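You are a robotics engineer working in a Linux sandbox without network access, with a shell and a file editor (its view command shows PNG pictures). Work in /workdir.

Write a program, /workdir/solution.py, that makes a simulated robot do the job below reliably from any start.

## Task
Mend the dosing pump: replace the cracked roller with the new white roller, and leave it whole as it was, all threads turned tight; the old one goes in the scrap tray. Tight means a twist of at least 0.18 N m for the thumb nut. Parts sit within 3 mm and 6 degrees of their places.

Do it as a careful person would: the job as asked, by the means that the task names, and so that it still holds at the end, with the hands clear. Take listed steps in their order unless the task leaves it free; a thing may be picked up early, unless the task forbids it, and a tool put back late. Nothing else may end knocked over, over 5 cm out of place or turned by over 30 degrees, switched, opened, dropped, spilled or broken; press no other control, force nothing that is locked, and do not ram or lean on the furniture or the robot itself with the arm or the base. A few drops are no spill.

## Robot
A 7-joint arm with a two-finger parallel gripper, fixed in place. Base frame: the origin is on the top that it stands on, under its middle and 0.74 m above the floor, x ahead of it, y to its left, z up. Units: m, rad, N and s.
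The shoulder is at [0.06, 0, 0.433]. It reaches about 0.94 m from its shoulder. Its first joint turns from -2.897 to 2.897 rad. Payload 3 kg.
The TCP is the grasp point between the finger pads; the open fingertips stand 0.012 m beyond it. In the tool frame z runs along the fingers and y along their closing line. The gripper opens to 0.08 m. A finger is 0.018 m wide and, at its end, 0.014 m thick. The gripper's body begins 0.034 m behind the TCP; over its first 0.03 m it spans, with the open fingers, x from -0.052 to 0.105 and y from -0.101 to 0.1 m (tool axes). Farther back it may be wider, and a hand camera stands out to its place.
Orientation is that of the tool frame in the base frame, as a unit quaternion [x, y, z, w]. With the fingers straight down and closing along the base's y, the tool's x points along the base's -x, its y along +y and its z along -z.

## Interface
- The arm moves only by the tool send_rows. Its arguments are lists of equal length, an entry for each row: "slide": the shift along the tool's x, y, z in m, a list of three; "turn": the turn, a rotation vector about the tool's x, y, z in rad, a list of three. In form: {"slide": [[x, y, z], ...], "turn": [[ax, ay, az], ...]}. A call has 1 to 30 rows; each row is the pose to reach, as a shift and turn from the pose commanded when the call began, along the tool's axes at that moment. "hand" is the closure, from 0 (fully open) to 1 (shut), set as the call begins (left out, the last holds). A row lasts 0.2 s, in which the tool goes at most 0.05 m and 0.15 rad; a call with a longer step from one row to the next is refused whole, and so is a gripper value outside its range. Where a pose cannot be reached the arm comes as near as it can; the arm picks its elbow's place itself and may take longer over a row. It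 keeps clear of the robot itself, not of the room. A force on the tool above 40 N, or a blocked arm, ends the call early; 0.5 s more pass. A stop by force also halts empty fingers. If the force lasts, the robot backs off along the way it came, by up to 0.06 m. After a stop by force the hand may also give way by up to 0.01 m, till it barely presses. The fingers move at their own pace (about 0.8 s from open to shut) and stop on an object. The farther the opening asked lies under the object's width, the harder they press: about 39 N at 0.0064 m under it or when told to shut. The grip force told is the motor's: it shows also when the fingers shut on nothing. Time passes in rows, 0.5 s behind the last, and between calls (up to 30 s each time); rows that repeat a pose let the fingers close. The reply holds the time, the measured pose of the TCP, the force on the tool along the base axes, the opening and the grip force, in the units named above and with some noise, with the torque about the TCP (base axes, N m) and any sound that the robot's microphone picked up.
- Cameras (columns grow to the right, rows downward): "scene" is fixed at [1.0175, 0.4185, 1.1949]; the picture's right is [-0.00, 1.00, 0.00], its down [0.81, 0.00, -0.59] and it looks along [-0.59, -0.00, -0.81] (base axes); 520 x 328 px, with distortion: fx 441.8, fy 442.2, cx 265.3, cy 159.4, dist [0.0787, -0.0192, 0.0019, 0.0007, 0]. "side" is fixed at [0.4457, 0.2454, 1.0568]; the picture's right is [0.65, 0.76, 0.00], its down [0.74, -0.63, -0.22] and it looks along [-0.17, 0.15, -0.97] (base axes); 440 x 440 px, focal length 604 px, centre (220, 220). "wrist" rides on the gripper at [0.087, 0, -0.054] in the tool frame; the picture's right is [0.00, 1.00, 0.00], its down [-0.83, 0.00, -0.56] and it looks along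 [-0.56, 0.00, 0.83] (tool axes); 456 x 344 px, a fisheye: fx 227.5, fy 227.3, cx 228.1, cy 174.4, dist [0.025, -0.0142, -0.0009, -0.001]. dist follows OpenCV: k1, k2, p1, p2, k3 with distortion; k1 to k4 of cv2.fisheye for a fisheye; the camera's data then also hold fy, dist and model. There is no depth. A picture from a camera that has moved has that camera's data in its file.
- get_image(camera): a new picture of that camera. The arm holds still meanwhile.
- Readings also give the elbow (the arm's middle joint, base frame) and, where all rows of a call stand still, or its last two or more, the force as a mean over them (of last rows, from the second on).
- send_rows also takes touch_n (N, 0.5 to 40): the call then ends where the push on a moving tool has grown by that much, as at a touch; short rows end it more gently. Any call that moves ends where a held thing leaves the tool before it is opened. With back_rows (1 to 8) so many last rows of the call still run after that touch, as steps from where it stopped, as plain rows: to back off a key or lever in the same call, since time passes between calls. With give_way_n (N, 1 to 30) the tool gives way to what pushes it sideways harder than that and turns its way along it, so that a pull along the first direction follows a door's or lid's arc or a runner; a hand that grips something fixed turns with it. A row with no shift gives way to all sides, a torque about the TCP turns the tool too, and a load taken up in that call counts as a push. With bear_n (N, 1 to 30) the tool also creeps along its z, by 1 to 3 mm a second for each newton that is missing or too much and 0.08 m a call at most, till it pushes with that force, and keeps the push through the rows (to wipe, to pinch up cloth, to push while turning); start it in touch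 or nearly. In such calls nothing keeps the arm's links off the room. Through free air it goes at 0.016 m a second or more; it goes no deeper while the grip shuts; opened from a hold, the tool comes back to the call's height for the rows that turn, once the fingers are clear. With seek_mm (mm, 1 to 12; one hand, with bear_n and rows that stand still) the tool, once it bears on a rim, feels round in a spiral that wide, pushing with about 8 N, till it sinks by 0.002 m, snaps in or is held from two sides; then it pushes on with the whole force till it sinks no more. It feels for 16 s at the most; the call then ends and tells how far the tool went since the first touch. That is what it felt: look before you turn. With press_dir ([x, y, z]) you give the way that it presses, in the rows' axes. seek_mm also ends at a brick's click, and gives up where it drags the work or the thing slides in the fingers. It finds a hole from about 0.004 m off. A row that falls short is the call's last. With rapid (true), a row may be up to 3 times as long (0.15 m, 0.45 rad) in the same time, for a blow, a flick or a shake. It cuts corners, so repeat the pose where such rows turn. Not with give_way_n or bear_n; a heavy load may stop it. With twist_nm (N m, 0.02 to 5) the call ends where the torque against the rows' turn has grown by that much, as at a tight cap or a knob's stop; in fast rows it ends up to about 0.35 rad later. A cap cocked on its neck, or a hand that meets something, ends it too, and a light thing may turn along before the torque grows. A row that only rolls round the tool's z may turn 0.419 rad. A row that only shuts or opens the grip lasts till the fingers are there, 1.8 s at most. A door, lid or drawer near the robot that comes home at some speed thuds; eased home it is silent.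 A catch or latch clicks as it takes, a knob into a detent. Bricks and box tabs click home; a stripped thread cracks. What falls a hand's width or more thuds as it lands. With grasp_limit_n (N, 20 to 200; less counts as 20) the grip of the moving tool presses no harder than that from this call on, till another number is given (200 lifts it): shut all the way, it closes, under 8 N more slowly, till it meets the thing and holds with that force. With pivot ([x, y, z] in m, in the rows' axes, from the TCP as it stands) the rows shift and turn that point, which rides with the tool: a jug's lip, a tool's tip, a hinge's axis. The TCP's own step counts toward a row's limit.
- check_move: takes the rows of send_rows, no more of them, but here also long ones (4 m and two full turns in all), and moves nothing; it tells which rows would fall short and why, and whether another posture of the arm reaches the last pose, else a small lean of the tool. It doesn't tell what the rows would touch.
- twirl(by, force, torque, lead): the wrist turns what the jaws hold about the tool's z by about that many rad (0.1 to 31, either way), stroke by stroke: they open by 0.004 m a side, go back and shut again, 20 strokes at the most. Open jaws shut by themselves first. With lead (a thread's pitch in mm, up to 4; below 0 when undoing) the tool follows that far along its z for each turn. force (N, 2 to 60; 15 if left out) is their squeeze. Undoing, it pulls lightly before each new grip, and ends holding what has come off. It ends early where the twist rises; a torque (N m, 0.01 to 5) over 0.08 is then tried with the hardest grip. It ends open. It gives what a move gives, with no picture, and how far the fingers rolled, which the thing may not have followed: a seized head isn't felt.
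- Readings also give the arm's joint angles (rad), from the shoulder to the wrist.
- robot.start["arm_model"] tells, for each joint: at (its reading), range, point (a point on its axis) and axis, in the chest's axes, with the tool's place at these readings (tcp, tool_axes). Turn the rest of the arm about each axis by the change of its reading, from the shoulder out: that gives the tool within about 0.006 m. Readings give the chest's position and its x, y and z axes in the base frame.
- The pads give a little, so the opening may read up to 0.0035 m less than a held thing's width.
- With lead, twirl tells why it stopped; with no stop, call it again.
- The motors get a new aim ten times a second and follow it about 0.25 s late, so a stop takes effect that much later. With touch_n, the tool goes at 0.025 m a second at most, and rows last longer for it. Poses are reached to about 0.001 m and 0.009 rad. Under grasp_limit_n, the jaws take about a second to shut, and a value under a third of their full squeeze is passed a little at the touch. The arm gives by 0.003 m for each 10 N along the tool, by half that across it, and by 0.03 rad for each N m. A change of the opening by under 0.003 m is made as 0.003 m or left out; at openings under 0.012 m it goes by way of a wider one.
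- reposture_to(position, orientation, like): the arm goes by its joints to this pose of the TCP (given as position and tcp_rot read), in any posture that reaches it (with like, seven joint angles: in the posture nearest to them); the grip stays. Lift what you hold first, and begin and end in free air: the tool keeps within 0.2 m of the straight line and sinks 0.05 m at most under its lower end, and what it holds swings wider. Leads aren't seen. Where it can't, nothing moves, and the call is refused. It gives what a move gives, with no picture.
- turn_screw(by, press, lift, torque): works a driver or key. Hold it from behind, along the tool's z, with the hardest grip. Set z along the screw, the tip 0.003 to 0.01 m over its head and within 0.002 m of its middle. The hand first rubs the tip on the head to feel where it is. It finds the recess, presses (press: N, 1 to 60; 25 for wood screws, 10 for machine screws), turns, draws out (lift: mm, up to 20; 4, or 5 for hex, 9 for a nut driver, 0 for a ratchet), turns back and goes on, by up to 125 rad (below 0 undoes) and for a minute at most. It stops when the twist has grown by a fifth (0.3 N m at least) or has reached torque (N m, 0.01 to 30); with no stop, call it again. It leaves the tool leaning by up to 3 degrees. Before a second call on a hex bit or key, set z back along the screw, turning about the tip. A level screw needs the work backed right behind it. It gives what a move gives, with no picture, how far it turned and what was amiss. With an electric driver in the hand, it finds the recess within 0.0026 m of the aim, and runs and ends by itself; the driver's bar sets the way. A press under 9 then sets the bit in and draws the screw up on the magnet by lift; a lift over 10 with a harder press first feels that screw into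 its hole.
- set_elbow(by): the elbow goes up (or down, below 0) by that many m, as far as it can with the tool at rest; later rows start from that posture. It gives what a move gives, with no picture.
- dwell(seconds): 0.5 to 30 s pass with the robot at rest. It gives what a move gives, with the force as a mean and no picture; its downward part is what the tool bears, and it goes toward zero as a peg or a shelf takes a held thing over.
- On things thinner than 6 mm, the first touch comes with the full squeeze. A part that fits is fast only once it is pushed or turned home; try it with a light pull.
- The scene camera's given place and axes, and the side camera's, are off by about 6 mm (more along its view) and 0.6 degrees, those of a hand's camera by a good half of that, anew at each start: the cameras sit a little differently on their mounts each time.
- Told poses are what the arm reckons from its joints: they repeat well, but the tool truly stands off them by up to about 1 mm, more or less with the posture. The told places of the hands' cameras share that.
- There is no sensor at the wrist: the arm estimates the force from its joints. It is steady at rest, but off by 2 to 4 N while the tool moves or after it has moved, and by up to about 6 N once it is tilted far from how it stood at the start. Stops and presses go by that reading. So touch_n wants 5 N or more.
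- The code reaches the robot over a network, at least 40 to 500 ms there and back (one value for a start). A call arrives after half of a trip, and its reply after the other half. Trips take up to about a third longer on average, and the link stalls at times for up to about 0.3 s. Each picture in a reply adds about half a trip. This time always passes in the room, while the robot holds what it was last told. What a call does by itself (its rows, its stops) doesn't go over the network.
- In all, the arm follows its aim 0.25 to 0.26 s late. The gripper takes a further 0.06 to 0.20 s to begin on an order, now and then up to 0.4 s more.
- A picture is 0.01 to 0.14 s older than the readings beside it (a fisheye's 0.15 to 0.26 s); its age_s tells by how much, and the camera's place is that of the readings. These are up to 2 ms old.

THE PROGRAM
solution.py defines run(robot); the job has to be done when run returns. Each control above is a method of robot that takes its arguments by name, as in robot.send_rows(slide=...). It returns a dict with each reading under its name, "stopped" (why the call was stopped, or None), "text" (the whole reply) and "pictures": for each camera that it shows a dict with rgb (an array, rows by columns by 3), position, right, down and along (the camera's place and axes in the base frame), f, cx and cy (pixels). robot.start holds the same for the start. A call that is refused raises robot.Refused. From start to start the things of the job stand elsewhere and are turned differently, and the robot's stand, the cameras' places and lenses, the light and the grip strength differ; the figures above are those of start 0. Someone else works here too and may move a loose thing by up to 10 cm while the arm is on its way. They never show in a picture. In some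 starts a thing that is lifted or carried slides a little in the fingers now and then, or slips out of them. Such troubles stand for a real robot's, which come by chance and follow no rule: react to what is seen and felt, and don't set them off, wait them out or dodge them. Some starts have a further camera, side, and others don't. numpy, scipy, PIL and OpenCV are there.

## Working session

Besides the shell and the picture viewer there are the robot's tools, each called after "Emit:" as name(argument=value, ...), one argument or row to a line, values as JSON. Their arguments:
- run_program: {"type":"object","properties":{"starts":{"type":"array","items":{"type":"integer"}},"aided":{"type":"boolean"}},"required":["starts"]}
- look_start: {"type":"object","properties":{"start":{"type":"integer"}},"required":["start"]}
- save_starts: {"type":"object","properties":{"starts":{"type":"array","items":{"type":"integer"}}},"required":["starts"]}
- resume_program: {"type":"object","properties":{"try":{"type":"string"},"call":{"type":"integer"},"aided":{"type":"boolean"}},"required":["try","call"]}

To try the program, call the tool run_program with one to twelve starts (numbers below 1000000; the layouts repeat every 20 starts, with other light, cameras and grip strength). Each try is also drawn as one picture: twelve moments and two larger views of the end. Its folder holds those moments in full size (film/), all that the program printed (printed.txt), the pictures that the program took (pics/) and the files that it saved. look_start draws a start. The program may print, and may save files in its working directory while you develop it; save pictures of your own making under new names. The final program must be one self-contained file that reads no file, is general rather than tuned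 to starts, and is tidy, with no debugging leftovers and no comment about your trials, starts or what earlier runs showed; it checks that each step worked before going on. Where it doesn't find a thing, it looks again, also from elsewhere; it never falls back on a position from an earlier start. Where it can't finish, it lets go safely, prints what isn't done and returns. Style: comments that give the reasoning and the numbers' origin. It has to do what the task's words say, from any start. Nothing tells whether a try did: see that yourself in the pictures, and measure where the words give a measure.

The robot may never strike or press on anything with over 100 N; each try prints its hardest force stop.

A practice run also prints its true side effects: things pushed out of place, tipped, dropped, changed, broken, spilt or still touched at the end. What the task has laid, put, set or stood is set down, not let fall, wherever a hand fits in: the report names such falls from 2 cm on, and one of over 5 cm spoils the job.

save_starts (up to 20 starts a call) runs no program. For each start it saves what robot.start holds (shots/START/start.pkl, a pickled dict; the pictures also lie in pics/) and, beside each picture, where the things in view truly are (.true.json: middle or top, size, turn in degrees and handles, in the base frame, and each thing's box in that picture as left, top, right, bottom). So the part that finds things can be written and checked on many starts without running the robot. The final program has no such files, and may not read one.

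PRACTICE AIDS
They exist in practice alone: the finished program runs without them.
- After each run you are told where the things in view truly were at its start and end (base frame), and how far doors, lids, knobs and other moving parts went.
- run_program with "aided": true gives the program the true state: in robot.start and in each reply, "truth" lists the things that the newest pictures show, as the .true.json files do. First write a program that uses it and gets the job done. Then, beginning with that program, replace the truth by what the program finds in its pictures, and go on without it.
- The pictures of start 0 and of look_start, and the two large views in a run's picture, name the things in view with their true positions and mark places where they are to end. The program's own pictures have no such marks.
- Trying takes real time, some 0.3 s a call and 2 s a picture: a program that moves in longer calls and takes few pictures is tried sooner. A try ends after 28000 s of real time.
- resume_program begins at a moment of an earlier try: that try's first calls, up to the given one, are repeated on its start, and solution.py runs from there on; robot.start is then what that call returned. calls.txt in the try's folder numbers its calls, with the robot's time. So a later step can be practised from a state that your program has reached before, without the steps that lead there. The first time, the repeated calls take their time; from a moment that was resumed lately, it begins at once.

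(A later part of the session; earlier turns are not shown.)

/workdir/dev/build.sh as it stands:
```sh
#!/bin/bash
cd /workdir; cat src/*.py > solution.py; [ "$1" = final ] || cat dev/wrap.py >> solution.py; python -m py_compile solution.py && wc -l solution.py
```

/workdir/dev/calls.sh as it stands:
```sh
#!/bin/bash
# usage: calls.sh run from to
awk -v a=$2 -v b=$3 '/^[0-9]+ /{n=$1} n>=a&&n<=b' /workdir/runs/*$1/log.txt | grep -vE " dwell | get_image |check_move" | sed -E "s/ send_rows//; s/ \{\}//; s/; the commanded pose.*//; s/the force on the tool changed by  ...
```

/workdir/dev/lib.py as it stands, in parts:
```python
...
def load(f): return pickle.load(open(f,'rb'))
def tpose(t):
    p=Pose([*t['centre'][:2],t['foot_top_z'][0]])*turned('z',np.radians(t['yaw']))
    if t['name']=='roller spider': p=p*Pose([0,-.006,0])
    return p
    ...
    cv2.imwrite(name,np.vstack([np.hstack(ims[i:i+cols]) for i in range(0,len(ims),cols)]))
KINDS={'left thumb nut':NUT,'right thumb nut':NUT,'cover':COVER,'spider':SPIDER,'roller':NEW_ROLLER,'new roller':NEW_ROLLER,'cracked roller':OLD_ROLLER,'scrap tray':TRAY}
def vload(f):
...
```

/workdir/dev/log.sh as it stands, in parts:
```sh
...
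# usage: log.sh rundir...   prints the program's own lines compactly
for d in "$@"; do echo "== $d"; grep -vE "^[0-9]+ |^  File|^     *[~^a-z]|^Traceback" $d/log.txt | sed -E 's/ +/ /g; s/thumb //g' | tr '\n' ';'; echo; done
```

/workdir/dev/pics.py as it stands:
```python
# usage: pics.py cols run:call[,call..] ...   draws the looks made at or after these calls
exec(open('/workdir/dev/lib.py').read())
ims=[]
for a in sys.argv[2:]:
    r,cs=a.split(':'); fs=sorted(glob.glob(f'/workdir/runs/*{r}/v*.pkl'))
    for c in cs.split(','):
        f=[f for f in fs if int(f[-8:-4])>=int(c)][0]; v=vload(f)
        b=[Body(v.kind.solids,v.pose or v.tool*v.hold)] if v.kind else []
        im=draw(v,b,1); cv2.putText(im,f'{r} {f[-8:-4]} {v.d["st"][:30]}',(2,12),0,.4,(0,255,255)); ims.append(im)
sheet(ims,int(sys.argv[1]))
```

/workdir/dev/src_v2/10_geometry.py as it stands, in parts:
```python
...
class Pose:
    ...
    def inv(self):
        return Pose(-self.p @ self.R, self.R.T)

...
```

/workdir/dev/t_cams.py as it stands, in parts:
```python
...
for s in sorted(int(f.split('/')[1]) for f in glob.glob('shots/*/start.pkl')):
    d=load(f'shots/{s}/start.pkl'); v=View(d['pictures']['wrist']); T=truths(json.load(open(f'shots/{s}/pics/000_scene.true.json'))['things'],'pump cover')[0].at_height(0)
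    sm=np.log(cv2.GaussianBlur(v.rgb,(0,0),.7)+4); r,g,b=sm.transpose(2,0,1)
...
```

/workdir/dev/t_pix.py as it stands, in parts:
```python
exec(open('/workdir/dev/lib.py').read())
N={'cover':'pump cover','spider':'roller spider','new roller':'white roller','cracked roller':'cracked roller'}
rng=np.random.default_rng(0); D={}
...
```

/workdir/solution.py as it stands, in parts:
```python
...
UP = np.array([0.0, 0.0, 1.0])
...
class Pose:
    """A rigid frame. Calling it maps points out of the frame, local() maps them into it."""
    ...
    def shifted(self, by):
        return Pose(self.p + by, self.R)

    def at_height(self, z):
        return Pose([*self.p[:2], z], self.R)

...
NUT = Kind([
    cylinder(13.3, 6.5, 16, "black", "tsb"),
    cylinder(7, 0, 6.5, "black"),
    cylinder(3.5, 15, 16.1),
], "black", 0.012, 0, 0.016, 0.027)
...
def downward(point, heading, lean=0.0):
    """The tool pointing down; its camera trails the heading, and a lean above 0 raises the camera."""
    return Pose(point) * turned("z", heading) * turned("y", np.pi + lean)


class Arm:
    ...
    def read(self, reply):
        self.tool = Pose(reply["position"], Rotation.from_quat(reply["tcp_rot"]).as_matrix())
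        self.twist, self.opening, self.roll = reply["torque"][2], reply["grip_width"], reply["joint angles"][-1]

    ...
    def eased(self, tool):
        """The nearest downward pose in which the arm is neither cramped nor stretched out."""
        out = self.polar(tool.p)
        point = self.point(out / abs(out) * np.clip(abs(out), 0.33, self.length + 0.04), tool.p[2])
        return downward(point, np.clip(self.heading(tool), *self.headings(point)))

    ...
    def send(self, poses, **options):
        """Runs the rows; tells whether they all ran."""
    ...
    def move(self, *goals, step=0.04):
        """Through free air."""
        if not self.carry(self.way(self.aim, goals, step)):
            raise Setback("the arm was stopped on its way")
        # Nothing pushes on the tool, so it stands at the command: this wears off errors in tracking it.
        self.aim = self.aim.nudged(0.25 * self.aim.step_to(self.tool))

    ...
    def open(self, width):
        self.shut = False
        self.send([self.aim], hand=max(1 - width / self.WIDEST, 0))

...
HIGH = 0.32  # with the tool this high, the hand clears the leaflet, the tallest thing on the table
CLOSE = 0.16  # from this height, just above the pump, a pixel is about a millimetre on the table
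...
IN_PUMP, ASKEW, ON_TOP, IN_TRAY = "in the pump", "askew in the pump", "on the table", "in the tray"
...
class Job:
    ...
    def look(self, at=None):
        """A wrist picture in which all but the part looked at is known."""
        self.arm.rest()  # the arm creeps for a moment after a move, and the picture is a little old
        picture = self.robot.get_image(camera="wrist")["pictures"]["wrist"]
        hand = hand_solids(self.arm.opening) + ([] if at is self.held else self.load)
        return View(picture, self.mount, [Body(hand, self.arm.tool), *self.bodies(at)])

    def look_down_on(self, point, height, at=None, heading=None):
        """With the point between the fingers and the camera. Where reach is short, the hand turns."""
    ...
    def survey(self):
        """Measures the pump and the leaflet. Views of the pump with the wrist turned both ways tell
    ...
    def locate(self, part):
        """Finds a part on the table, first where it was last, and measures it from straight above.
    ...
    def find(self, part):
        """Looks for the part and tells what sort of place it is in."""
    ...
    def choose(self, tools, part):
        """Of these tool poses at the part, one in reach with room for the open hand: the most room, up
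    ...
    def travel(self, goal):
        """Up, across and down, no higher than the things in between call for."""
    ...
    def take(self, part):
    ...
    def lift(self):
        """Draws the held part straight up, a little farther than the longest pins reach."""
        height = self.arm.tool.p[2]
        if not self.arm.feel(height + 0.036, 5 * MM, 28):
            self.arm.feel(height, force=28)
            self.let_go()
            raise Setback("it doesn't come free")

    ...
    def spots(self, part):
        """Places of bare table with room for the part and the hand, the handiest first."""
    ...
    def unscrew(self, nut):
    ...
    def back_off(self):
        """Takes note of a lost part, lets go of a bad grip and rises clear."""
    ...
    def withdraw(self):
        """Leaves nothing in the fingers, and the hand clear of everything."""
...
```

```bash
cd /workdir && python - <<'E'
exec(open('dev/lib.py').read())
for f in sorted(glob.glob('runs/017_start26/v0*.pkl')):
    if 185<int(f[-8:-4])<215:
        print(f,[(t['centre'],t['tilt']) for t in load(f)['truth'] if 'nut' in t['name']])
E
cat > dev/exp_drop.py <<'E'

import random
def _run(robot):
    job = Job(robot); arm = job.arm
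    job.survey(); job.locate(job.tray)
    TN = {'cover': 'pump cover', 'spider': 'roller spider', 'new roller': 'white roller'}
    seen = []
    for part, count in ((job.new, 3), (job.nuts[0], 4), (job.nuts[1], 4), (job.cover, 2), (job.spider, 3)):
        for k in range(count):
            try:
                where = job.find(part) if part.seat else job.locate(part) and ON_TOP
                job.take(part)
                if part.kind is NUT and where != ON_TOP: job.unscrew(part)
                job.lift()
                spot = job.spots(part)[0]
                a = random.uniform(0, 6.3); d = np.array([np.cos(a), np.sin(a), 0]) * random.choice([0.005, 0.03, 0.04])
                start = arm.eased(downward(spot - d + CLOSE * UP, job.home))
                job.travel(start)
                arm.shut = False
                arm.send([start.shifted(d * i) for i in (1, 2, 3)], hand=1 - (part.kind.width + 0.003) / 0.08)
                job.held = None
                arm.move(arm.aim.at_height(HIGH)); job.look()
                T = [t for t in robot.pic['truth'] if t['name'] == TN.get(part.name, 'thumb nut') and t['centre'][2] < 0.055 and all(np.linalg.norm(np.subtract(t['centre'], s)) > 0.003 for s in seen)]
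                if not T: print('DROP', part.name, 'lost'); break
                t = T[0]; c = np.array([*t['centre'][:2], 0])
                print('DROP', part.name, 'v', round(np.linalg.norm(d) * 5, 2), 'tilt', t['tilt'], 'went', round(np.linalg.norm(c - spot), 3))
                part.pose = Pose(c)
                if t['tilt'] > 3 or k == count - 1:
                    seen.append(t['centre'])
                    job.look_down_on(c, CLOSE, part)
                    for turn in (0, 1.3):
                        tool = job.choose([downward(c + (part.kind.top + 0.03) * UP, job.home + turn + e) for e in (0, .3, -.3)], part)
                        if tool: job.travel(tool); job.look(part)
                    break
            except Setback as e:
                print('While', e); job.back_off()
            except Trouble as e:
                print('While', e); break
    job.withdraw()
E
dev/build.sh && cat dev/exp_drop.py >> solution.py && python -m py_compile solution.py
```

```text
runs/017_start26/v0186.pkl [([0.399, 0.337, 0.008], 0), ([0.265, 0.385, 0.008], 0)]
runs/017_start26/v0192.pkl [([0.399, 0.337, 0.008], 0), ([0.265, 0.385, 0.008], 0)]
runs/017_start26/v0195.pkl [([0.399, 0.337, 0.008], 0), ([0.265, 0.385, 0.008], 0)]
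runs/017_start26/v0207.pkl [([0.399, 0.337, 0.008], 0), ([0.265, 0.385, 0.008], 0)]
runs/017_start26/v0214.pkl [([0.399, 0.337, 0.008], 0), ([0.265, 0.385, 0.008], 0)]
1317 solution.py
```

Emit:
run_program(
  starts=[0,1,2,3,4,5,6,7],
  aided=true,
)

```text
start 0: the program ran to its end; ended at 567 s after 352 calls; force stops 0; side effects: none; picture: runs/023_start0/film.png
truly, at the start (base frame, m): white roller middle [0.156, 0.438, 0.073], turned 45.0 degrees; white roller middle [0.167, 0.398, 0.073], turned 45.0 degrees; white roller middle [0.24, 0.587, 0.013], turned 134.0 degrees; roller spider middle [0.169, 0.425, 0.095], turned 45.0 degrees; pump cover middle [0.173, 0.421, 0.098], turned 45.0 degrees; thumb nut middle [0.127, 0.374, 0.119], turned 45.0 degrees; thumb nut middle [0.22, 0.467, 0.119], turned 45.0 degrees; cracked roller middle [0.197, 0.427, 0.073], turned 45.0 degrees; scrap tray top [0.427, 0.557, 0.004], turned -102.0 degrees
truly, at the end (base frame, m): white roller middle [0.156, 0.438, 0.073], turned 45.0 degrees; white roller middle [0.167, 0.398, 0.073], turned 45.0 degrees; white roller middle [0.301, 0.42, 0.01], turned -150.0 degrees; roller spider middle [0.288, 0.578, 0.009], turned 84.0 degrees; pump cover middle [0.711, 0.467, 0.029], turned -165.0 degrees; thumb nut middle [0.471, 0.264, 0.011], turned 54.0 degrees; thumb nut middle [0.373, 0.363, 0.008], turned 27.0 degrees; cracked roller middle [0.197, 0.427, 0.073], turned 45.0 degrees; scrap tray top [0.427, 0.557, 0.004], turned -102.0 degrees; scrap tray middle [0.427, 0.557, 0.011], turned -102.0 degrees; pump leaflet middle [-0.027, 0.507, 0.133], turned 43.0 degrees
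returned 352 calls, cpu 19 |

start 1: the program ran to its end; ended at 552 s after 337 calls; force stops 1, the hardest at 94 N; side effects: dp nut1 on the floor; picture: runs/023_start1/film.png
truly, at the start (base frame, m): white roller middle [0.262, 0.544, 0.073], turned 45.0 degrees; white roller middle [0.273, 0.504, 0.073], turned 45.0 degrees; white roller middle [0.411, 0.491, 0.013], turned -153.0 degrees; roller spider middle [0.275, 0.531, 0.095], turned 45.0 degrees; pump cover middle [0.279, 0.527, 0.098], turned 45.0 degrees; thumb nut middle [0.233, 0.48, 0.119], turned 45.0 degrees; thumb nut middle [0.326, 0.573, 0.119], turned 45.0 degrees; cracked roller middle [0.302, 0.533, 0.073], turned 45.0 degrees; scrap tray top [0.391, 0.707, 0.004], turned -43.0 degrees; pump leaflet middle [0.047, 0.726, 0.133], turned 42.0 degrees
truly, at the end (base frame, m): white roller middle [0.262, 0.544, 0.073], turned 45.0 degrees; white roller middle [0.273, 0.504, 0.073], turned 45.0 degrees; white roller middle [0.449, 0.312, 0.01], turned 39.0 degrees; roller spider middle [0.385, 0.425, 0.014], turned 20.0 degrees; pump cover middle [0.419, 0.336, 0.03], turned -50.0 degrees; thumb nut middle [0.249, -0.293, -0.726], turned -154.0 degrees; thumb nut middle [0.36, 0.472, 0.008], turned 45.0 degrees; cracked roller middle [0.303, 0.533, 0.073], turned 45.0 degrees; scrap tray top [0.391, 0.707, 0.004], turned -43.0 degrees; scrap tray middle [0.391, 0.707, 0.011], turned -43.0 degrees
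returned 337 calls, cpu 19 | While it isn't where it was While the hand was stopped in its turn

start 2: the program ran to its end; ended at 710 s after 358 calls; force stops 0; side effects: none; picture: runs/023_start2/film.png
truly, at the start (base frame, m): white roller middle [0.227, 0.438, 0.073], turned 45.0 degrees; white roller middle [0.238, 0.397, 0.073], turned 45.0 degrees; white roller middle [0.327, 0.552, 0.013], turned -158.0 degrees; roller spider middle [0.24, 0.425, 0.095], turned 45.0 degrees; pump cover middle [0.244, 0.421, 0.098], turned 45.0 degrees; thumb nut middle [0.197, 0.374, 0.119], turned 45.0 degrees; thumb nut middle [0.291, 0.467, 0.119], turned 45.0 degrees; cracked roller middle [0.267, 0.427, 0.073], turned 45.0 degrees; scrap tray top [0.423, 0.377, 0.004], turned 2.0 degrees; pump leaflet middle [0.023, 0.472, 0.133], turned 40.0 degrees; scrap tray middle [0.423, 0.377, 0.011], turned 2.0 degrees
truly, at the end (base frame, m): white roller middle [0.227, 0.438, 0.073], turned 45.0 degrees; white roller middle [0.238, 0.397, 0.073], turned 45.0 degrees; white roller middle [0.366, 0.453, 0.01], turned 138.0 degrees; roller spider middle [0.316, 0.604, 0.009], turned -44.0 degrees; pump cover middle [0.603, 0.42, 0.029], turned -1.0 degrees; thumb nut middle [0.518, 0.281, 0.008], turned 147.0 degrees; thumb nut middle [0.417, 0.529, 0.014], turned 57.0 degrees; cracked roller middle [0.267, 0.427, 0.073], turned 45.0 degrees; scrap tray top [0.423, 0.377, 0.004], turned 2.0 degrees; pump leaflet middle [0.023, 0.472, 0.133], turned 40.0 degrees; scrap tray middle [0.423, 0.377, 0.011], turned 2.0 degrees
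returned 358 calls, cpu 20 |

start 3: the program ran to its end; ended at 374 s after 222 calls; force stops 0; side effects: none; picture: runs/023_start3/film.png
truly, at the start (base frame, m): white roller middle [0.156, 0.579, 0.073], turned 45.0 degrees; white roller middle [0.167, 0.539, 0.073], turned 45.0 degrees; white roller middle [0.272, 0.744, 0.013], turned 174.0 degrees; roller spider middle [0.169, 0.566, 0.095], turned 45.0 degrees; pump cover middle [0.173, 0.562, 0.098], turned 45.0 degrees; thumb nut middle [0.127, 0.515, 0.119], turned 45.0 degrees; thumb nut middle [0.22, 0.609, 0.119], turned 45.0 degrees; cracked roller middle [0.197, 0.568, 0.073], turned 45.0 degrees; scrap tray top [0.412, 0.65, 0.004], turned -15.0 degrees; pump leaflet middle [-0.074, 0.648, 0.133], turned 56.0 degrees
truly, at the end (base frame, m): 
returned 222 calls, cpu 12 |

start 4: the program ran to its end; ended at 439 s after 252 calls; force stops 0; side effects: none; picture: runs/023_start4/film.png
truly, at the start (base frame, m): white roller middle [0.156, 0.438, 0.073], turned 45.0 degrees; white roller middle [0.167, 0.398, 0.073], turned 45.0 degrees; white roller middle [0.115, 0.532, 0.013], turned -166.0 degrees; roller spider middle [0.169, 0.425, 0.095], turned 45.0 degrees; pump cover middle [0.173, 0.421, 0.098], turned 45.0 degrees; thumb nut middle [0.127, 0.374, 0.119], turned 45.0 degrees; thumb nut middle [0.22, 0.467, 0.119], turned 45.0 degrees; cracked roller middle [0.197, 0.427, 0.073], turned 45.0 degrees; scrap tray top [0.434, 0.646, 0.004], turned -175.0 degrees; pump leaflet middle [-0.088, 0.601, 0.133], turned 41.0 degrees
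truly, at the end (base frame, m): 
returned 252 calls, cpu 15 |

start 5: the program ran to its end; ended at 410 s after 229 calls; force stops 0; side effects: none; picture: runs/023_start5/film.png
truly, at the start (base frame, m): white roller middle [0.121, 0.402, 0.073], turned 45.0 degrees; white roller middle [0.132, 0.362, 0.073], turned 45.0 degrees; white roller middle [0.185, 0.532, 0.013], turned 35.0 degrees; roller spider middle [0.134, 0.39, 0.095], turned 45.0 degrees; pump cover middle [0.138, 0.385, 0.098], turned 45.0 degrees; thumb nut middle [0.091, 0.339, 0.119], turned 45.0 degrees; thumb nut middle [0.185, 0.432, 0.119], turned 45.0 degrees; cracked roller middle [0.161, 0.392, 0.073], turned 45.0 degrees; scrap tray top [0.33, 0.443, 0.004], turned 130.0 degrees; pump leaflet middle [-0.011, 0.594, 0.133], turned 53.0 degrees
truly, at the end (base frame, m): 
returned 229 calls, cpu 13 |

start 6: the program ran to its end; ended at 707 s after 429 calls; force stops 0; side effects: none; picture: runs/023_start6/film.png
truly, at the start (base frame, m): white roller middle [0.156, 0.438, 0.073], turned 45.0 degrees; white roller middle [0.167, 0.398, 0.073], turned 45.0 degrees; white roller middle [0.359, 0.416, 0.013], turned 175.0 degrees; roller spider middle [0.169, 0.425, 0.095], turned 45.0 degrees; pump cover middle [0.173, 0.421, 0.098], turned 45.0 degrees; thumb nut middle [0.127, 0.374, 0.119], turned 45.0 degrees; thumb nut middle [0.22, 0.467, 0.119], turned 45.0 degrees; cracked roller middle [0.197, 0.427, 0.073], turned 45.0 degrees; scrap tray top [0.351, 0.597, 0.004], turned -99.0 degrees; pump leaflet middle [-0.068, 0.595, 0.133], turned 56.0 degrees
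truly, at the end (base frame, m): white roller middle [0.156, 0.438, 0.073], turned 45.0 degrees; white roller middle [0.167, 0.398, 0.073], turned 45.0 degrees; white roller middle [0.394, 0.307, 0.01], turned -133.0 degrees; roller spider middle [0.22, 0.587, 0.009], turned 82.0 degrees; pump cover middle [0.495, 0.422, 0.029], turned 18.0 degrees; thumb nut middle [0.289, 0.314, 0.008], turned -129.0 degrees; thumb nut middle [0.342, 0.388, 0.008], turned 3.0 degrees; cracked roller middle [0.196, 0.427, 0.073], turned 45.0 degrees; scrap tray top [0.352, 0.603, 0.004], turned -96.0 degrees; scrap tray middle [0.352, 0.603, 0.011], turned -96.0 degrees; pump leaflet middle [-0.068, 0.595, 0.133], turned 56.0 degrees
returned 429 calls, cpu 27 | While it isn't where it was

start 7: the program ran to its end; ended at 428 s after 251 calls; force stops 0; side effects: none; picture: runs/023_start7/film.png
truly, at the start (base frame, m): white roller middle [0.298, 0.508, 0.073], turned 45.0 degrees; white roller middle [0.308, 0.468, 0.073], turned 45.0 degrees; white roller middle [0.476, 0.548, 0.013], turned -166.0 degrees; roller spider middle [0.31, 0.496, 0.095], turned 45.0 degrees; pump cover middle [0.315, 0.491, 0.098], turned 45.0 degrees; thumb nut middle [0.268, 0.445, 0.119], turned 45.0 degrees; thumb nut middle [0.361, 0.538, 0.119], turned 45.0 degrees; cracked roller middle [0.338, 0.498, 0.073], turned 45.0 degrees; scrap tray top [0.509, 0.691, 0.004], turned -115.0 degrees; pump leaflet middle [0.138, 0.578, 0.133], turned 38.0 degrees
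truly, at the end (base frame, m): 
returned 251 calls, cpu 13 |
```

```bash
cd /workdir; for s in 0 1 2 3 4 5 6 7; do echo -n "$s: "; grep DROP runs/023_start$s/log.txt | sed -E 's/DROP //; s/(left|right) thumb //; s/new //; s/ tilt / T/; s/ went / d/; s/ v / v/' | tr '\n' ';'; echo; done; grep -nE "stopped in" runs/023_start1/log.txt | cut -c1-330
```

```text
0: roller v0.02 T90 d0.031;nut v0.15 T42 d0.141;nut v0.02 T0 d0.006;nut v0.2 T0 d0.004;nut v0.02 T0 d0.005;nut v0.15 T0 d0.002;cover v0.03 T180 d0.186;spider v0.2 T0 d0.031;spider v0.02 T0 d0.001;spider v0.02 T0 d0.012;
1: roller v0.15 T90 d0.129;nut v0.02 T0 d0.009;nut v0.2 T90 d0.612;nut v0.15 T90 d0.744;cover v0.02 T0 d0.077;cover v0.15 T175 d0.185;spider v0.15 T21 d0.058;
2: roller v0.2 T90 d0.051;nut v0.02 T0 d0.002;nut v0.2 T0 d0.015;nut v0.2 T180 d0.064;nut v0.15 T90 d0.02;cover v0.02 T0 d0.017;cover v0.02 T0 d0.029;spider v0.2 T0 d0.061;spider v0.02 T0 d0.035;spider v0.02 T0 d0.021;
3: roller lost;nut lost;nut lost;cover lost;spider lost;
4: roller v0.2 T90 d0.285;nut v0.15 T0 d0.079;nut lost;nut lost;cover lost;spider lost;
5: roller v0.15 T90 d0.025;nut lost;nut lost;cover lost;spider lost;
6: roller v0.15 T0 d0.104;roller v0.02 T90 d0.116;nut v0.2 T0 d0.15;nut v0.15 T0 d0.004;nut v0.2 T0 d0.01;nut v0.2 T180 d0.082;nut v0.15 T0 d0.017;nut v0.02 T0 d0.003;nut v0.15 T0 d0.016;nut v0.15 T0 d0.028;cover v0.02 T0 d0.011;spider v0.02 T0 d0.009;spider v0.02 T0 d0.005;spider v0.15 T0 d0.018;
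7: roller v0.2 T90 d0.133;nut v0.15 T0 d0.01;nut lost;nut lost;cover lost;spider lost;
197:174 _run>unscrew>screw send_rows n=5 {} t=285.3 p=[0.3266, 0.5735, 0.1294] j7=-1.328 F=[0.0, 0.0, 2.1] T=[0.33, -0.33, -0.32] w=0.0263 g=45.2 stops so far: 1, the hardest at 94 N | stopped in row 2: the force on the tool passed its limit at 94 N (the readings are from after the stop); the commanded pose is now the measured o
200:While the hand was stopped in its turn
```

```bash
cd /workdir && dev/calls.sh 023_start1 140 186 250 | cut -c1-200; python dev/pics.py 3 023_start3:38,125 023_start4:140
```

```text
   FOUND left thumb nut on the table
142 _run>take>open n=1 {hand: 0.525} p=[0.3223,0.4712,0.1601] j7=-1.122 F=[-0.7,-1.1,2.2] T=[0.02,-0.21,-0.16] w=0.0382 g=0.0 
143 _run>take>travel>move n=15 p=[0.3595,0.4374,0.0379] j7=-1.712 F=[0.2,-1.8,3.9] T=[-0.14,-0.26,-0.19] w=0.0382 g=0.1 
   take [0.9,-1.6]
   fill 1.00
146 _run>take>home_in n=5 p=[0.3599,0.4368,0.0385] j7=-1.709 F=[-1.1,-1.1,2.4] T=[-0.37,-0.22,-0.14] w=0.0382 g=0.0 
147 _run>take>home_in n=5 p=[0.3592,0.4369,0.038] j7=-1.707 F=[1.2,-1.8,3.3] T=[-0.3,-0.02,-0.13] w=0.0382 g=0.1 
148 _run>take>feel n=11 {touch_n: 8} p=[0.3592,0.4371,0.0154] j7=-1.716 F=[0.5,-0.8,2.7] T=[-0.17,-0.05,-0.06] w=0.0382 g=0.1 
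149 _run>take>grip n=1 {hand: 1.0,lim: 200} p=[0.3592,0.4371,0.0154] j7=-1.716 F=[0.5,-0.7,2.8] T=[-0.18,-0.07,-0.03] w=0.0257 g=45.5 
150 _run>lift>feel n=8 {touch_n: 28} p=[0.3592,0.4368,0.0514] j7=-1.688 F=[0.0,-1.8,2.1] T=[-0.04,0.02,-0.17] w=0.0257 g=44.8 
151 _run>travel>move n=14 p=[0.3716,0.4818,0.1599] j7=-1.199 F=[0.4,-2.2,1.4] T=[0.22,-0.1,-0.08] w=0.0257 g=45.0 
152 _run n=3 {hand: 0.625} p=[0.3514,0.3619,0.1603] j7=-1.318 F=[0.4,-0.7,3.6] T=[-0.21,0.0,-0.13] w=0.0299 g=0.1 heard: thud
153 _run>move n=4 p=[0.3513,0.3634,0.3206] j7=-1.491 F=[0.6,1.0,1.6] T=[-0.44,-0.04,-0.17] w=0.0299 g=0.2 heard: thud
DROP left thumb nut v 0.2 tilt 90 went 0.612
156 _run>look_down_on>travel>move n=23 p=[0.5638,-0.0882,0.1598] j7=-2.658 F=[0.9,-0.9,0.3] T=[-0.16,-0.02,-0.01] w=0.0299 g=0.1 
160 _run>travel>move n=9 p=[0.5991,-0.1235,0.0466] j7=-2.752 F=[0.6,-1.3,4.5] T=[-0.08,-0.09,-0.24] w=0.0299 g=0.1 
163 _run>find>in_seat>look_down_on>travel>move n=30 p=[0.2905,0.6086,0.1593] j7=-1.18 F=[1.4,-3.3,3.2] T=[0.14,-0.06,-0.2] w=0.0299 g=0.0 
164 _run>find>in_seat>look_down_on>travel>move n=1 p=[0.2904,0.6086,0.1592] j7=-1.18 F=[1.3,-3.3,3.2] T=[0.14,-0.07,-0.19] w=0.0299 g=0.1 
   fill 1.00
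   FOUND right thumb nut in the pump
167 _run>take>open n=1 {hand: 0.525} p=[0.2904,0.6086,0.1592] j7=-1.18 F=[1.3,-3.3,3.2] T=[0.16,-0.06,-0.18] w=0.0378 g=0.0 
168 _run>take>travel>move n=7 p=[0.3264,0.5731,0.1483] j7=-1.253 F=[-0.3,-1.2,1.9] T=[0.04,-0.05,0.05] w=0.0378 g=0.2 
169 _run>take>home_in n=5 p=[0.3262,0.5742,0.149] j7=-1.251 F=[0.8,-0.2,1.8] T=[-0.14,0.12,-0.15] w=0.0378 g=0.1 
170 _run>take>home_in n=5 p=[0.3261,0.574,0.1487] j7=-1.25 F=[-1.4,0.1,4.6] T=[-0.13,-0.12,-0.19] w=0.0378 g=0.1 
171 _run>take>home_in n=5 p=[0.3265,0.5732,0.1491] j7=-1.25 F=[0.2,-0.9,2.9] T=[-0.02,0.04,-0.11] w=0.0378 g=0.1 
172 _run>take>feel n=12 {touch_n: 8} p=[0.327,0.5736,0.1275] j7=-1.248 F=[-1.2,-0.9,1.8] T=[0.03,-0.22,-0.23] w=0.0378 g=0.1 
173 _run>take>grip n=1 {hand: 1.0,lim: 200} p=[0.3268,0.5734,0.1276] j7=-1.248 F=[-2.2,-2.8,2.6] T=[-0.07,-0.22,-0.19] w=0.0263 g=44.9 
174 _run>unscrew>screw n=5 p=[0.3266,0.5735,0.1294] j7=-1.328 F=[0.0,0.0,2.1] T=[0.33,-0.33,-0.32] w=0.0263 g=45.2  stopped in row 2: the force on the tool passed its limit at 94 N (the readings are f
175 _run>unscrew>screw>let_go>open n=1 {hand: 0.525} p=[0.3268,0.5735,0.1305] j7=-1.328 F=[0.7,-2.4,2.4] T=[0.1,-0.12,-0.29] w=0.0382 g=0.1 
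176 _run>unscrew>screw>let_go>move n=3 p=[0.3266,0.5731,0.1517] j7=-1.325 F=[0.6,-1.9,2.3] T=[0.03,0.06,-0.14] w=0.0382 g=0.0 
While the hand was stopped in its turn
177 _run>back_off n=7 {touch_n: 20} p=[0.3263,0.573,0.1816] j7=-1.319 F=[-0.6,0.1,0.8] T=[-0.09,-0.21,-0.33] w=0.0382 g=0.1 
178 _run>find>in_seat>look_down_on>travel>move n=7 p=[0.2907,0.6088,0.1601] j7=-1.157 F=[0.6,-0.2,1.3] T=[-0.16,-0.1,-0.05] w=0.0382 g=0.0 
   fill 1.00
   FOUND right thumb nut in the pump
181 _run>take>open n=1 {hand: 0.525} p=[0.2906,0.6089,0.1602] j7=-1.157 F=[0.7,-0.2,1.2] T=[-0.15,-0.07,-0.06] w=0.0382 g=0.1 
182 _run>take>travel>move n=7 p=[0.3264,0.5732,0.1495] j7=-1.246 F=[-0.5,-2.0,2.2] T=[0.16,-0.06,-0.1] w=0.0382 g=0.0 
183 _run>take>home_in n=5 p=[0.3264,0.5744,0.1494] j7=-1.243 F=[-0.1,-2.0,2.2] T=[0.1,-0.01,-0.12] w=0.0382 g=0.1 
184 _run>take>home_in n=5 p=[0.3266,0.5739,0.1494] j7=-1.243 F=[-0.7,-1.4,2.8] T=[0.06,-0.26,0.1] w=0.0382 g=0.1 
185 _run>take>feel n=12 {touch_n: 8} p=[0.3272,0.5732,0.1265] j7=-1.243 F=[-0.5,-1.2,1.8] T=[-0.05,-0.19,-0.11] w=0.0382 g=0.0 
186 _run>take>grip n=1 {hand: 1.0,lim: 200} p=[0.3271,0.5731,0.1267] j7=-1.243 F=[-0.2,-0.7,1.8] T=[-0.2,0.09,-0.09] w=0.0265 g=44.6 
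```

View /workdir/runs/023_start1/film.png

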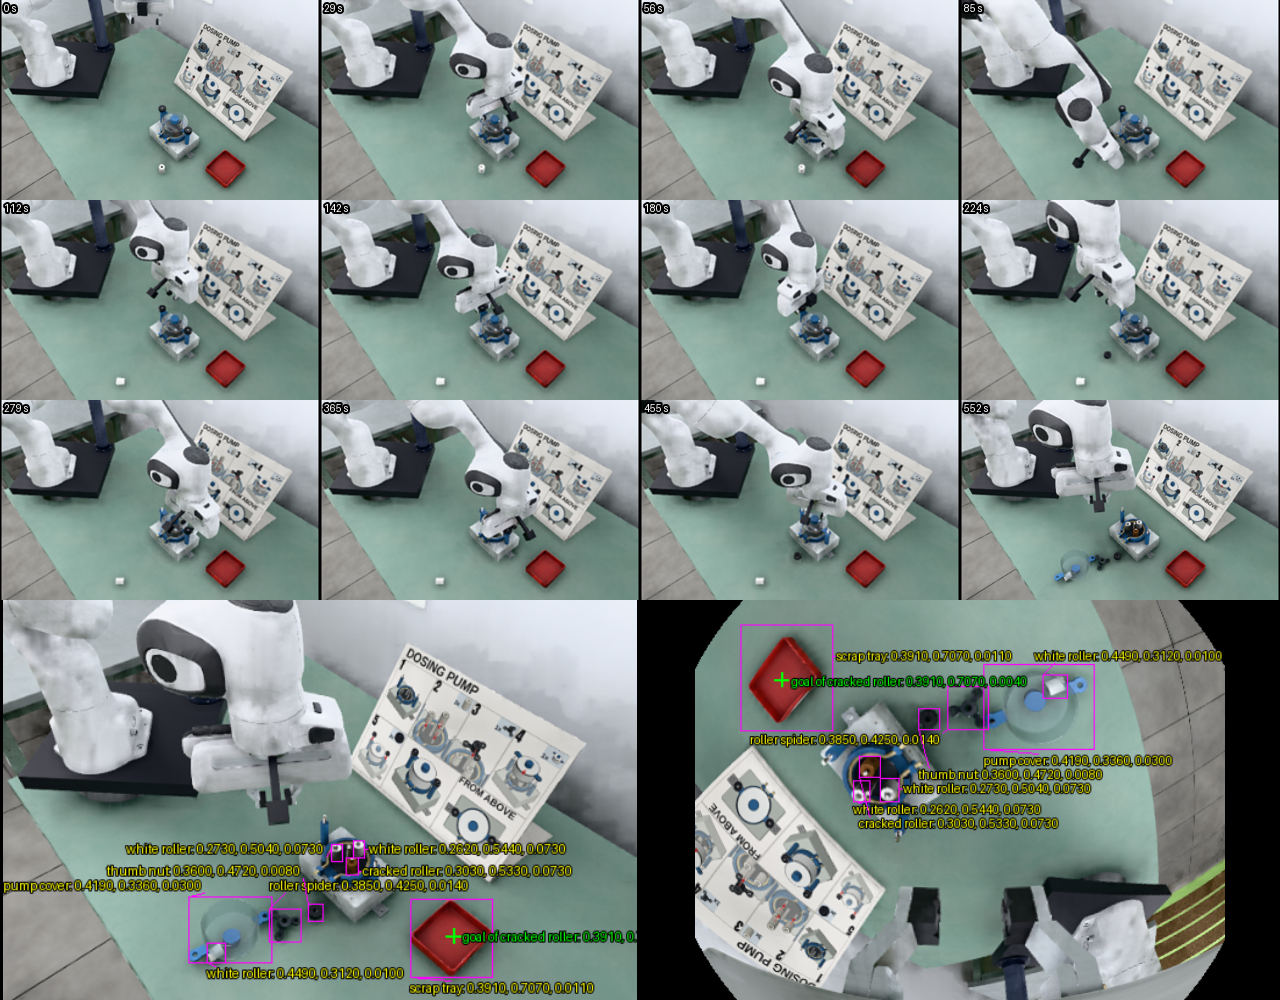

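```bash
cd /workdir && grep -HE "passed its limit" runs/0*/log.txt | sed -E 's/runs\///; s/\/log.txt//; s/ send_rows//; s/stops so far[^|]*\|//; s/\(the readings.*//; s/the force on the tool passed its limit//; s/ T=\[[^]]*\]//; s/ t=[0-9.]+//' | cut -c1-210; grep -E "^174 " runs/023_start1/log.txt | cut -c200-; grep -nE "^ *17[2-5]\b" runs/023_start1/calls.txt | cut -c1-900
```

```text
015_start25:103 park>set_down>feel n=20 {'touch_n': 6} p=[0.2659, 0.3143, 0.0163] j7=-0.161 F=[0.0, -0.4, -0.9] w=0.0262 g=41.6  stopped in row 18:  at 40 N 
016_start34:431 unscrew>screw n=10 {} p=[0.1762, 0.4506, 0.1335] j7=-1.089 F=[-5.4, 4.4, 0.3] w=0.0 g=29.4  stopped in row 9:  at 60 N 
016_start34:801 unscrew>screw n=10 {} p=[0.271, 0.545, 0.134] j7=-1.208 F=[-8.2, 3.5, 1.6] w=0.0 g=29.9  stopped in row 9:  at 40 N 
016_start34:818 unscrew>screw n=5 {} p=[0.2771, 0.535, 0.1311] j7=-1.637 F=[-8.3, -9.1, 3.9] w=0.0232 g=38.3  stopped in row 5:  at 60 N 
016_start35:182 park>set_down>feel n=20 {'touch_n': 6} p=[0.6502, 0.2758, 0.0165] j7=-1.834 F=[1.3, -1.2, 0.1] w=0.0264 g=44.1  stopped in row 18:  at 40 N 
017_start34:365 find>locate>look_down_on>travel>move n=30 {} p=[-0.4616, 0.4094, 0.321] j7=0.719 F=[-0.7, -0.6, 0.8] w=0.0331 g=0.1  stopped in row 12:  at 46 N 
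017_start34:439 find>locate>look_down_on>travel>move n=30 {} p=[-0.4809, 0.3899, 0.3214] j7=0.75 F=[0.7, 0.7, 3.5] w=0.0331 g=0.0  stopped in row 12:  at 45 N 
017_start35:299 install>slip_on>feel n=28 {'touch_n': 6} p=[0.4907, 0.2636, 0.0862] j7=-1.766 F=[1.3, -1.9, -0.4] w=0.0189 g=43.7  stopped in row 28:  at 40 N 
018_start68:106 park>set_down>feel n=28 {'touch_n': 6} p=[0.3784, 0.3577, 0.0161] j7=-1.328 F=[1.5, 1.3, -1.8] w=0.0263 g=34.1  stopped in row 20:  at 40 N 
022_start16:268 install>slip_on>feel n=29 {'touch_n': 6} p=[0.1603, 0.4622, 0.086] j7=-1.293 F=[-1.1, 0.2, 0.2] w=0.0191 g=38.0  stopped in row 29:  at 40 N 
022_start221:120 unscrew>screw n=5 {} p=[0.3259, 0.5738, 0.1277] j7=-0.97 F=[-1.1, 0.2, -0.2] w=0.0262 g=34.8  stopped in row 2:  at 40 N 
022_start239:351 install>slip_on>feel n=20 {'touch_n': 6} p=[0.3854, -0.2085, 0.1516] j7=-2.391 F=[-2.9, -3.7, 1.1] w=0.0285 g=32.4  stopped in row 2:  at 46 N 
023_start1:174 _run>unscrew>screw n=5 {} p=[0.3266, 0.5735, 0.1294] j7=-1.328 F=[0.0, 0.0, 2.1] w=0.0263 g=45.2  stopped in row 2:  at 94 N 
the force on the tool passed its limit at 94 N (the readings are from after the stop); the commanded pose is now the measured one
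172:172 283.4 s send_rows
173:173 284.4 s send_rows
174:174 285.3 s send_rows
175:175 286.2 s send_rows
```

```bash
cd /workdir && dev/calls.sh 022_start221 117 122 250 | cut -c1-170; dev/calls.sh 023_start1 186 193 250 | cut -c1-170; cat > solution.py <<'E'
import numpy as np
def run(robot):
    def show(r): print(r['position'], r['joint angles'], r['ft_force'], r['torque'], r['grip_width'], r['grasp_force'], r['stopped'] if 'stopped' in r else '')
    show(robot.start)
    k=np.arange(1,6)
    show(robot.send_rows(slide=[[0,0,-0.00023*i/5] for i in k], turn=[[0,0,-0.29*i] for i in k]))
    show(robot.dwell(seconds=1))
E
```

```text
117 take>home_in n=5 p=[0.3259,0.5738,0.1493] j7=-0.941 F=[0.3,0.7,1.0] T=[-0.05,-0.08,0.11] w=0.0384 g=0.0 
118 take>feel n=12 {touch_n: 8} p=[0.3262,0.5737,0.1265] j7=-0.929 F=[0.6,1.0,0.8] T=[-0.16,0.0,0.01] w=0.0384 g=0.0 
119 take>grip n=1 {hand: 1.0,lim: 200} p=[0.3259,0.5738,0.1269] j7=-0.929 F=[-1.1,0.4,1.1] T=[-0.17,0.17,0.0] w=0.0262 g=35.2 
120 unscrew>screw n=5 p=[0.3259,0.5738,0.1277] j7=-0.97 F=[-1.1,0.2,-0.2] T=[0.19,-0.03,-0.03] w=0.0262 g=34.8  stopped in row 2: the force on the tool passed its limit a
121 unscrew>screw>let_go>open n=1 {hand: 0.525} p=[0.3259,0.5738,0.1277] j7=-0.972 F=[-0.1,0.1,-0.1] T=[0.01,0.06,0.08] w=0.0384 g=0.0 
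122 unscrew>screw>let_go>move n=3 p=[0.3258,0.5737,0.1494] j7=-0.983 F=[-1.0,1.0,1.1] T=[-0.21,-0.09,-0.14] w=0.0384 g=0.1 
While trying to take the right thumb nut off: the hand was stopped in its turn.
186 _run>take>grip n=1 {hand: 1.0,lim: 200} p=[0.3271,0.5731,0.1267] j7=-1.243 F=[-0.2,-0.7,1.8] T=[-0.2,0.09,-0.09] w=0.0265 g=44.6 
187 _run>unscrew>screw n=5 p=[0.3273,0.574,0.1268] j7=-2.484 F=[2.3,3.5,1.8] T=[-0.05,-0.1,-0.03] w=0.0263 g=44.8 
188 _run>unscrew>regrip>open n=1 {hand: 0.525} p=[0.3273,0.574,0.1268] j7=-2.487 F=[-0.1,0.1,1.6] T=[-0.04,-0.13,-0.05] w=0.0382 g=0.1 
189 _run>unscrew>regrip n=8 p=[0.3273,0.5736,0.1273] j7=-0.002 F=[-1.1,-2.3,2.3] T=[-0.04,-0.18,-0.07] w=0.0382 g=0.0 
190 _run>unscrew>regrip>grip n=1 {hand: 1.0,lim: 200} p=[0.3266,0.574,0.1269] j7=-0.003 F=[-1.6,-1.1,4.0] T=[-0.08,-0.1,-0.16] w=0.0257 g=44.6 
191 _run>unscrew>screw n=10 p=[0.3263,0.5734,0.1275] j7=-2.48 F=[-3.2,-1.9,2.0] T=[0.05,0.01,-0.12] w=0.0257 g=44.9 
192 _run>unscrew>regrip>open n=1 {hand: 0.525} p=[0.3269,0.5733,0.1277] j7=-2.473 F=[-0.5,-1.9,2.6] T=[0.05,-0.05,-0.13] w=0.0378 g=0.1 
193 _run>unscrew>regrip n=8 p=[0.3266,0.5735,0.1276] j7=0.002 F=[0.7,-0.7,3.2] T=[-0.01,-0.12,-0.11] w=0.0378 g=0.2 
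```

Emit:
resume_program(
  try="023_start1",
  call=173,
  aided=true,
)

```text
start 1: the program ran to its end; ended at 288 s after 2 calls; force stops 0; side effects: dp nut1 on the floor; dp nut2 is still touched; picture: runs/024_start1/film.png
truly, at the start (base frame, m): white roller middle [0.262, 0.544, 0.073], turned 45.0 degrees; white roller middle [0.273, 0.504, 0.073], turned 45.0 degrees; white roller middle [0.411, 0.491, 0.013], turned -153.0 degrees; roller spider middle [0.275, 0.531, 0.095], turned 45.0 degrees; pump cover middle [0.279, 0.527, 0.098], turned 45.0 degrees; thumb nut middle [0.233, 0.48, 0.119], turned 45.0 degrees; thumb nut middle [0.326, 0.573, 0.119], turned 45.0 degrees; cracked roller middle [0.302, 0.533, 0.073], turned 45.0 degrees; scrap tray top [0.391, 0.707, 0.004], turned -43.0 degrees; pump leaflet middle [0.047, 0.726, 0.133], turned 42.0 degrees
truly, at the end (base frame, m): white roller middle [0.262, 0.544, 0.073], turned 45.0 degrees; white roller middle [0.273, 0.504, 0.073], turned 45.0 degrees; white roller middle [0.463, 0.357, 0.01], turned -177.0 degrees; roller spider middle [0.275, 0.531, 0.095], turned 45.0 degrees; pump cover middle [0.279, 0.527, 0.098], turned 45.0 degrees; thumb nut middle [0.249, -0.293, -0.726], turned -154.0 degrees; thumb nut middle [0.326, 0.573, 0.119], turned 129.0 degrees; cracked roller middle [0.302, 0.533, 0.073], turned 45.0 degrees; scrap tray top [0.391, 0.707, 0.004], turned -43.0 degrees; scrap tray middle [0.391, 0.707, 0.011], turned -43.0 degrees; pump leaflet middle [0.047, 0.726, 0.133], turned 42.0 degrees
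[0.3267, 0.5734, 0.1276] [1.169, 0.721, -0.035, 1.861, 0.044, 0.56, -1.248] [-2.2, -2.8, 2.6] [-0.07, -0.22, -0.19] 0.0263 45.3 None
[0.3268, 0.5739, 0.1278] [0.909, 0.738, 0.227, 1.855, -0.286, 0.576, -2.494] [0.7, 1.8, 2.1] [0.05, 0.03, -0.13] 0.0263 44.8 None
[0.3268, 0.5739, 0.1278] [0.909, 0.738, 0.227, 1.855, -0.286, 0.576, -2.494] [0.9, 1.5, 2.1] [0.11, 0.01, -0.14] 0.0263 44.7 None
```

```bash
cd /workdir && cat > solution.py <<'E'
def run(robot):
    print(robot.start['text'])
E
```

```text
(no output)
```

Emit:
resume_program(
  try="023_start1",
  call=174,
  aided=true,
)

```text
start 1: the program ran to its end; ended at 285 s after 0 calls; force stops 1, the hardest at 94 N; side effects: dp nut1 on the floor; dp nut2 is still touched; picture: runs/025_start1/film.png
truly, at the start (base frame, m): white roller middle [0.262, 0.544, 0.073], turned 45.0 degrees; white roller middle [0.273, 0.504, 0.073], turned 45.0 degrees; white roller middle [0.411, 0.491, 0.013], turned -153.0 degrees; roller spider middle [0.275, 0.531, 0.095], turned 45.0 degrees; pump cover middle [0.279, 0.527, 0.098], turned 45.0 degrees; thumb nut middle [0.233, 0.48, 0.119], turned 45.0 degrees; thumb nut middle [0.326, 0.573, 0.119], turned 45.0 degrees; cracked roller middle [0.302, 0.533, 0.073], turned 45.0 degrees; scrap tray top [0.391, 0.707, 0.004], turned -43.0 degrees; pump leaflet middle [0.047, 0.726, 0.133], turned 42.0 degrees
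truly, at the end (base frame, m): white roller middle [0.262, 0.544, 0.073], turned 45.0 degrees; white roller middle [0.273, 0.504, 0.073], turned 45.0 degrees; white roller middle [0.463, 0.357, 0.01], turned -177.0 degrees; roller spider middle [0.275, 0.531, 0.095], turned 45.0 degrees; pump cover middle [0.279, 0.527, 0.098], turned 45.0 degrees; thumb nut middle [0.326, 0.573, 0.119], turned 46.0 degrees; cracked roller middle [0.302, 0.533, 0.073], turned 45.0 degrees; scrap tray top [0.391, 0.707, 0.004], turned -43.0 degrees; scrap tray middle [0.391, 0.707, 0.011], turned -43.0 degrees; pump leaflet middle [0.047, 0.726, 0.133], turned 42.0 degrees
t: 285.3
position: [0.3266, 0.5735, 0.1295]
tcp_rot: [0.939, -0.344, -0.002, -0.001]
ft_force: [0.0, 0.0, 2.1]
torque: [0.33, -0.33, -0.32]
grip_width: 0.0263
grasp_force: 45.2
joint angles: [1.155, 0.716, -0.021, 1.864, 0.033, 0.56, -1.328]
elbow: [0.1699, 0.2461, 0.6171]
joints allow a turn about the tool's z of: [4.014, -2.967]
chest position: [0.0001, -0.0003, 0.433]
chest axes: [[1.0, 0.0, 0.0], [0.0, 1.0, -0.0001], [0.0, 0.0001, 1.0]]
stops so far: 1, the hardest at 94 N
stopped in row 2: the force on the tool passed its limit at 94 N (the readings are from after the stop); the commanded pose is now the measured one
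```

```bash
cd /workdir && cat > solution.py <<'E'
import numpy as np, time
def run(robot):
    rng=np.random.default_rng(1)
    def turn(a,n,lead=True,**o):
        k=np.arange(1,n+1)/n
        return robot.send_rows(slide=[[0,0,-0.001/2/np.pi*a*i*lead] for i in k], turn=[[0,0,-a*i] for i in k],**o)
    Z=dict(slide=[[0,0,0]],turn=[[0,0,0]])
    out=[]
    for i in range(40):
        r=turn(1.45,5)
        if r['stopped']:
            print(i,r['stopped'][:70],r['position'],r['joint angles']); break
        out.append('%.0f'%np.linalg.norm(r['ft_force']))
        robot.send_rows(**Z,hand=0.525); robot.send_rows(**Z,hand=1.0,grasp_limit_n=20)
        r=turn(-1.45,5)
        robot.send_rows(**Z,hand=0.525); e=rng.uniform(.2,.4); turn(e,1,False); robot.send_rows(**Z,hand=1.0,grasp_limit_n=200)
        r=turn(-e,4,False); out[-1]+='/%.2f'%r['torque'][2]
        robot.send_rows(**Z,hand=0.525); robot.send_rows(**Z,hand=1.0,grasp_limit_n=200)
    print(*out)
E
```

```text
(no output)
```

Emit:
resume_program(
  try="023_start1",
  call=173,
  aided=true,
)

```text
start 1: the program ran to its end; ended at 565 s after 221 calls; force stops 1, the hardest at 45 N; side effects: dp nut1 on the floor; dp nut2 is still touched; picture: runs/026_start1/film.png
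truly, at the start (base frame, m): white roller middle [0.262, 0.544, 0.073], turned 45.0 degrees; white roller middle [0.273, 0.504, 0.073], turned 45.0 degrees; white roller middle [0.411, 0.491, 0.013], turned -153.0 degrees; roller spider middle [0.275, 0.531, 0.095], turned 45.0 degrees; pump cover middle [0.279, 0.527, 0.098], turned 45.0 degrees; thumb nut middle [0.233, 0.48, 0.119], turned 45.0 degrees; thumb nut middle [0.326, 0.573, 0.119], turned 45.0 degrees; cracked roller middle [0.302, 0.533, 0.073], turned 45.0 degrees; scrap tray top [0.391, 0.707, 0.004], turned -43.0 degrees; pump leaflet middle [0.047, 0.726, 0.133], turned 42.0 degrees
truly, at the end (base frame, m): white roller middle [0.262, 0.544, 0.073], turned 45.0 degrees; white roller middle [0.273, 0.504, 0.073], turned 45.0 degrees; white roller middle [0.463, 0.357, 0.01], turned -177.0 degrees; roller spider middle [0.275, 0.531, 0.095], turned 45.0 degrees; pump cover middle [0.279, 0.527, 0.098], turned 45.0 degrees; thumb nut middle [0.326, 0.573, 0.119], turned 48.0 degrees; cracked roller middle [0.302, 0.533, 0.073], turned 45.0 degrees; scrap tray top [0.391, 0.707, 0.004], turned -43.0 degrees; scrap tray middle [0.391, 0.707, 0.011], turned -43.0 degrees; pump leaflet middle [0.047, 0.726, 0.133], turned 42.0 degrees
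22 stopped in row 3: the force on the tool passed its limit at 45 N (the  [0.3269, 0.5734, 0.1293] [1.002, 0.723, 0.134, 1.861, -0.171, 0.567, -1.44]
4/0.08 3/0.29 4/0.29 3/0.21 4/0.33 7/0.35 3/0.38 3/0.44 3/0.37 5/0.33 3/0.28 4/0.34 4/0.19 3/0.40 3/0.24 2/0.21 3/0.34 5/0.25 3/0.40 3/0.55 5/0.29 3/0.54
```

```bash
cd /workdir && cat > solution.py <<'E'
import numpy as np, re
from scipy.spatial.transform import Rotation as Ro
def run(robot):
    rng=np.random.default_rng(1)
    P=np.array(robot.start['position']); R=Ro.from_quat(robot.start['tcp_rot'])
    def turn(a,n,**o):
        k=np.arange(1,n+1)/n
        return robot.send_rows(slide=[[0,0,0] for i in k], turn=[[0,0,-a*i] for i in k],**o)
    Z=dict(slide=[[0,0,0]],turn=[[0,0,0]])
    def back(dz):
        r=robot.send_rows(**Z,hand=0.525); Q=Ro.from_quat(r['tcp_rot'])
        s=Q.inv().apply(P+[0,0,dz]-r['position']); t=(Q.inv()*R*Ro.from_rotvec([0,0,rng.uniform(-.6,0)])).as_rotvec()
        robot.send_rows(slide=[(s*k/12).tolist() for k in range(1,13)],turn=[(t*k/12).tolist() for k in range(1,13)])
    for grip,n,dz in ((200,3,0),(200,18,0),(30,3,0),(200,3,-.004),(200,3,.003)):
        out=[]
        for i in range(25):
            back(dz); robot.send_rows(**Z,hand=1.0,grasp_limit_n=grip)
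            r=turn(-0.9,n)
            out.append('!'+re.search(r'(\d+) N',r['stopped']).group(1) if r['stopped'] and ' N' in r['stopped'] else '%.0f'%(10*r['torque'][2]))
            if 'heard' in r['text']: out.append(r['text'].split('heard')[1][:20])
        print(grip,n,dz,*out)
E
```

```text
(no output)
```

Emit:
resume_program(
  try="023_start1",
  call=173,
  aided=true,
)

```text
start 1: the program ran to its end; ended at 1164 s after 500 calls; force stops 3, the hardest at 40 N; side effects: dp nut1 on the floor; dp nut2 is still touched; picture: runs/027_start1/film.png
truly, at the start (base frame, m): white roller middle [0.262, 0.544, 0.073], turned 45.0 degrees; white roller middle [0.273, 0.504, 0.073], turned 45.0 degrees; white roller middle [0.411, 0.491, 0.013], turned -153.0 degrees; roller spider middle [0.275, 0.531, 0.095], turned 45.0 degrees; pump cover middle [0.279, 0.527, 0.098], turned 45.0 degrees; thumb nut middle [0.233, 0.48, 0.119], turned 45.0 degrees; thumb nut middle [0.326, 0.573, 0.119], turned 45.0 degrees; cracked roller middle [0.302, 0.533, 0.073], turned 45.0 degrees; scrap tray top [0.391, 0.707, 0.004], turned -43.0 degrees; pump leaflet middle [0.047, 0.726, 0.133], turned 42.0 degrees
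truly, at the end (base frame, m): white roller middle [0.262, 0.544, 0.073], turned 45.0 degrees; white roller middle [0.273, 0.504, 0.073], turned 45.0 degrees; white roller middle [0.463, 0.357, 0.01], turned -177.0 degrees; roller spider middle [0.275, 0.531, 0.095], turned 45.0 degrees; pump cover middle [0.279, 0.527, 0.098], turned 45.0 degrees; thumb nut middle [0.326, 0.573, 0.119], turned -51.0 degrees; cracked roller middle [0.302, 0.533, 0.073], turned 45.0 degrees; scrap tray top [0.391, 0.707, 0.004], turned -43.0 degrees; scrap tray middle [0.391, 0.707, 0.011], turned -43.0 degrees; pump leaflet middle [0.047, 0.726, 0.133], turned 42.0 degrees
200 3 0 -1 3 3 2 1 2 4 2 2 6 0 -1 2 1 2 0 3 2 3 4 -0 1 2 4 2
200 18 0 1 0 2 4 3 3 3 2 1 3 -1 0 4 3 0 5 1 4 1 2 6 5 3 1 4
30 3 0 3 2 -1 1 -2 -0 0 2 1 0 -2 1 2 3 2 -1 -1 1 1 0 -2 2 2 0 2
200 3 -0.004 2 4 2 5 4 5 4 -0 4 5 4 2 5 5 6 !40 4 3 2 5 1 2 3 3 !40
200 3 0.003 3 4 0 1 -1 4 3 4 0 4 6 1 5 0 1 4 5 5 2 4 2 2 0 2 3
```

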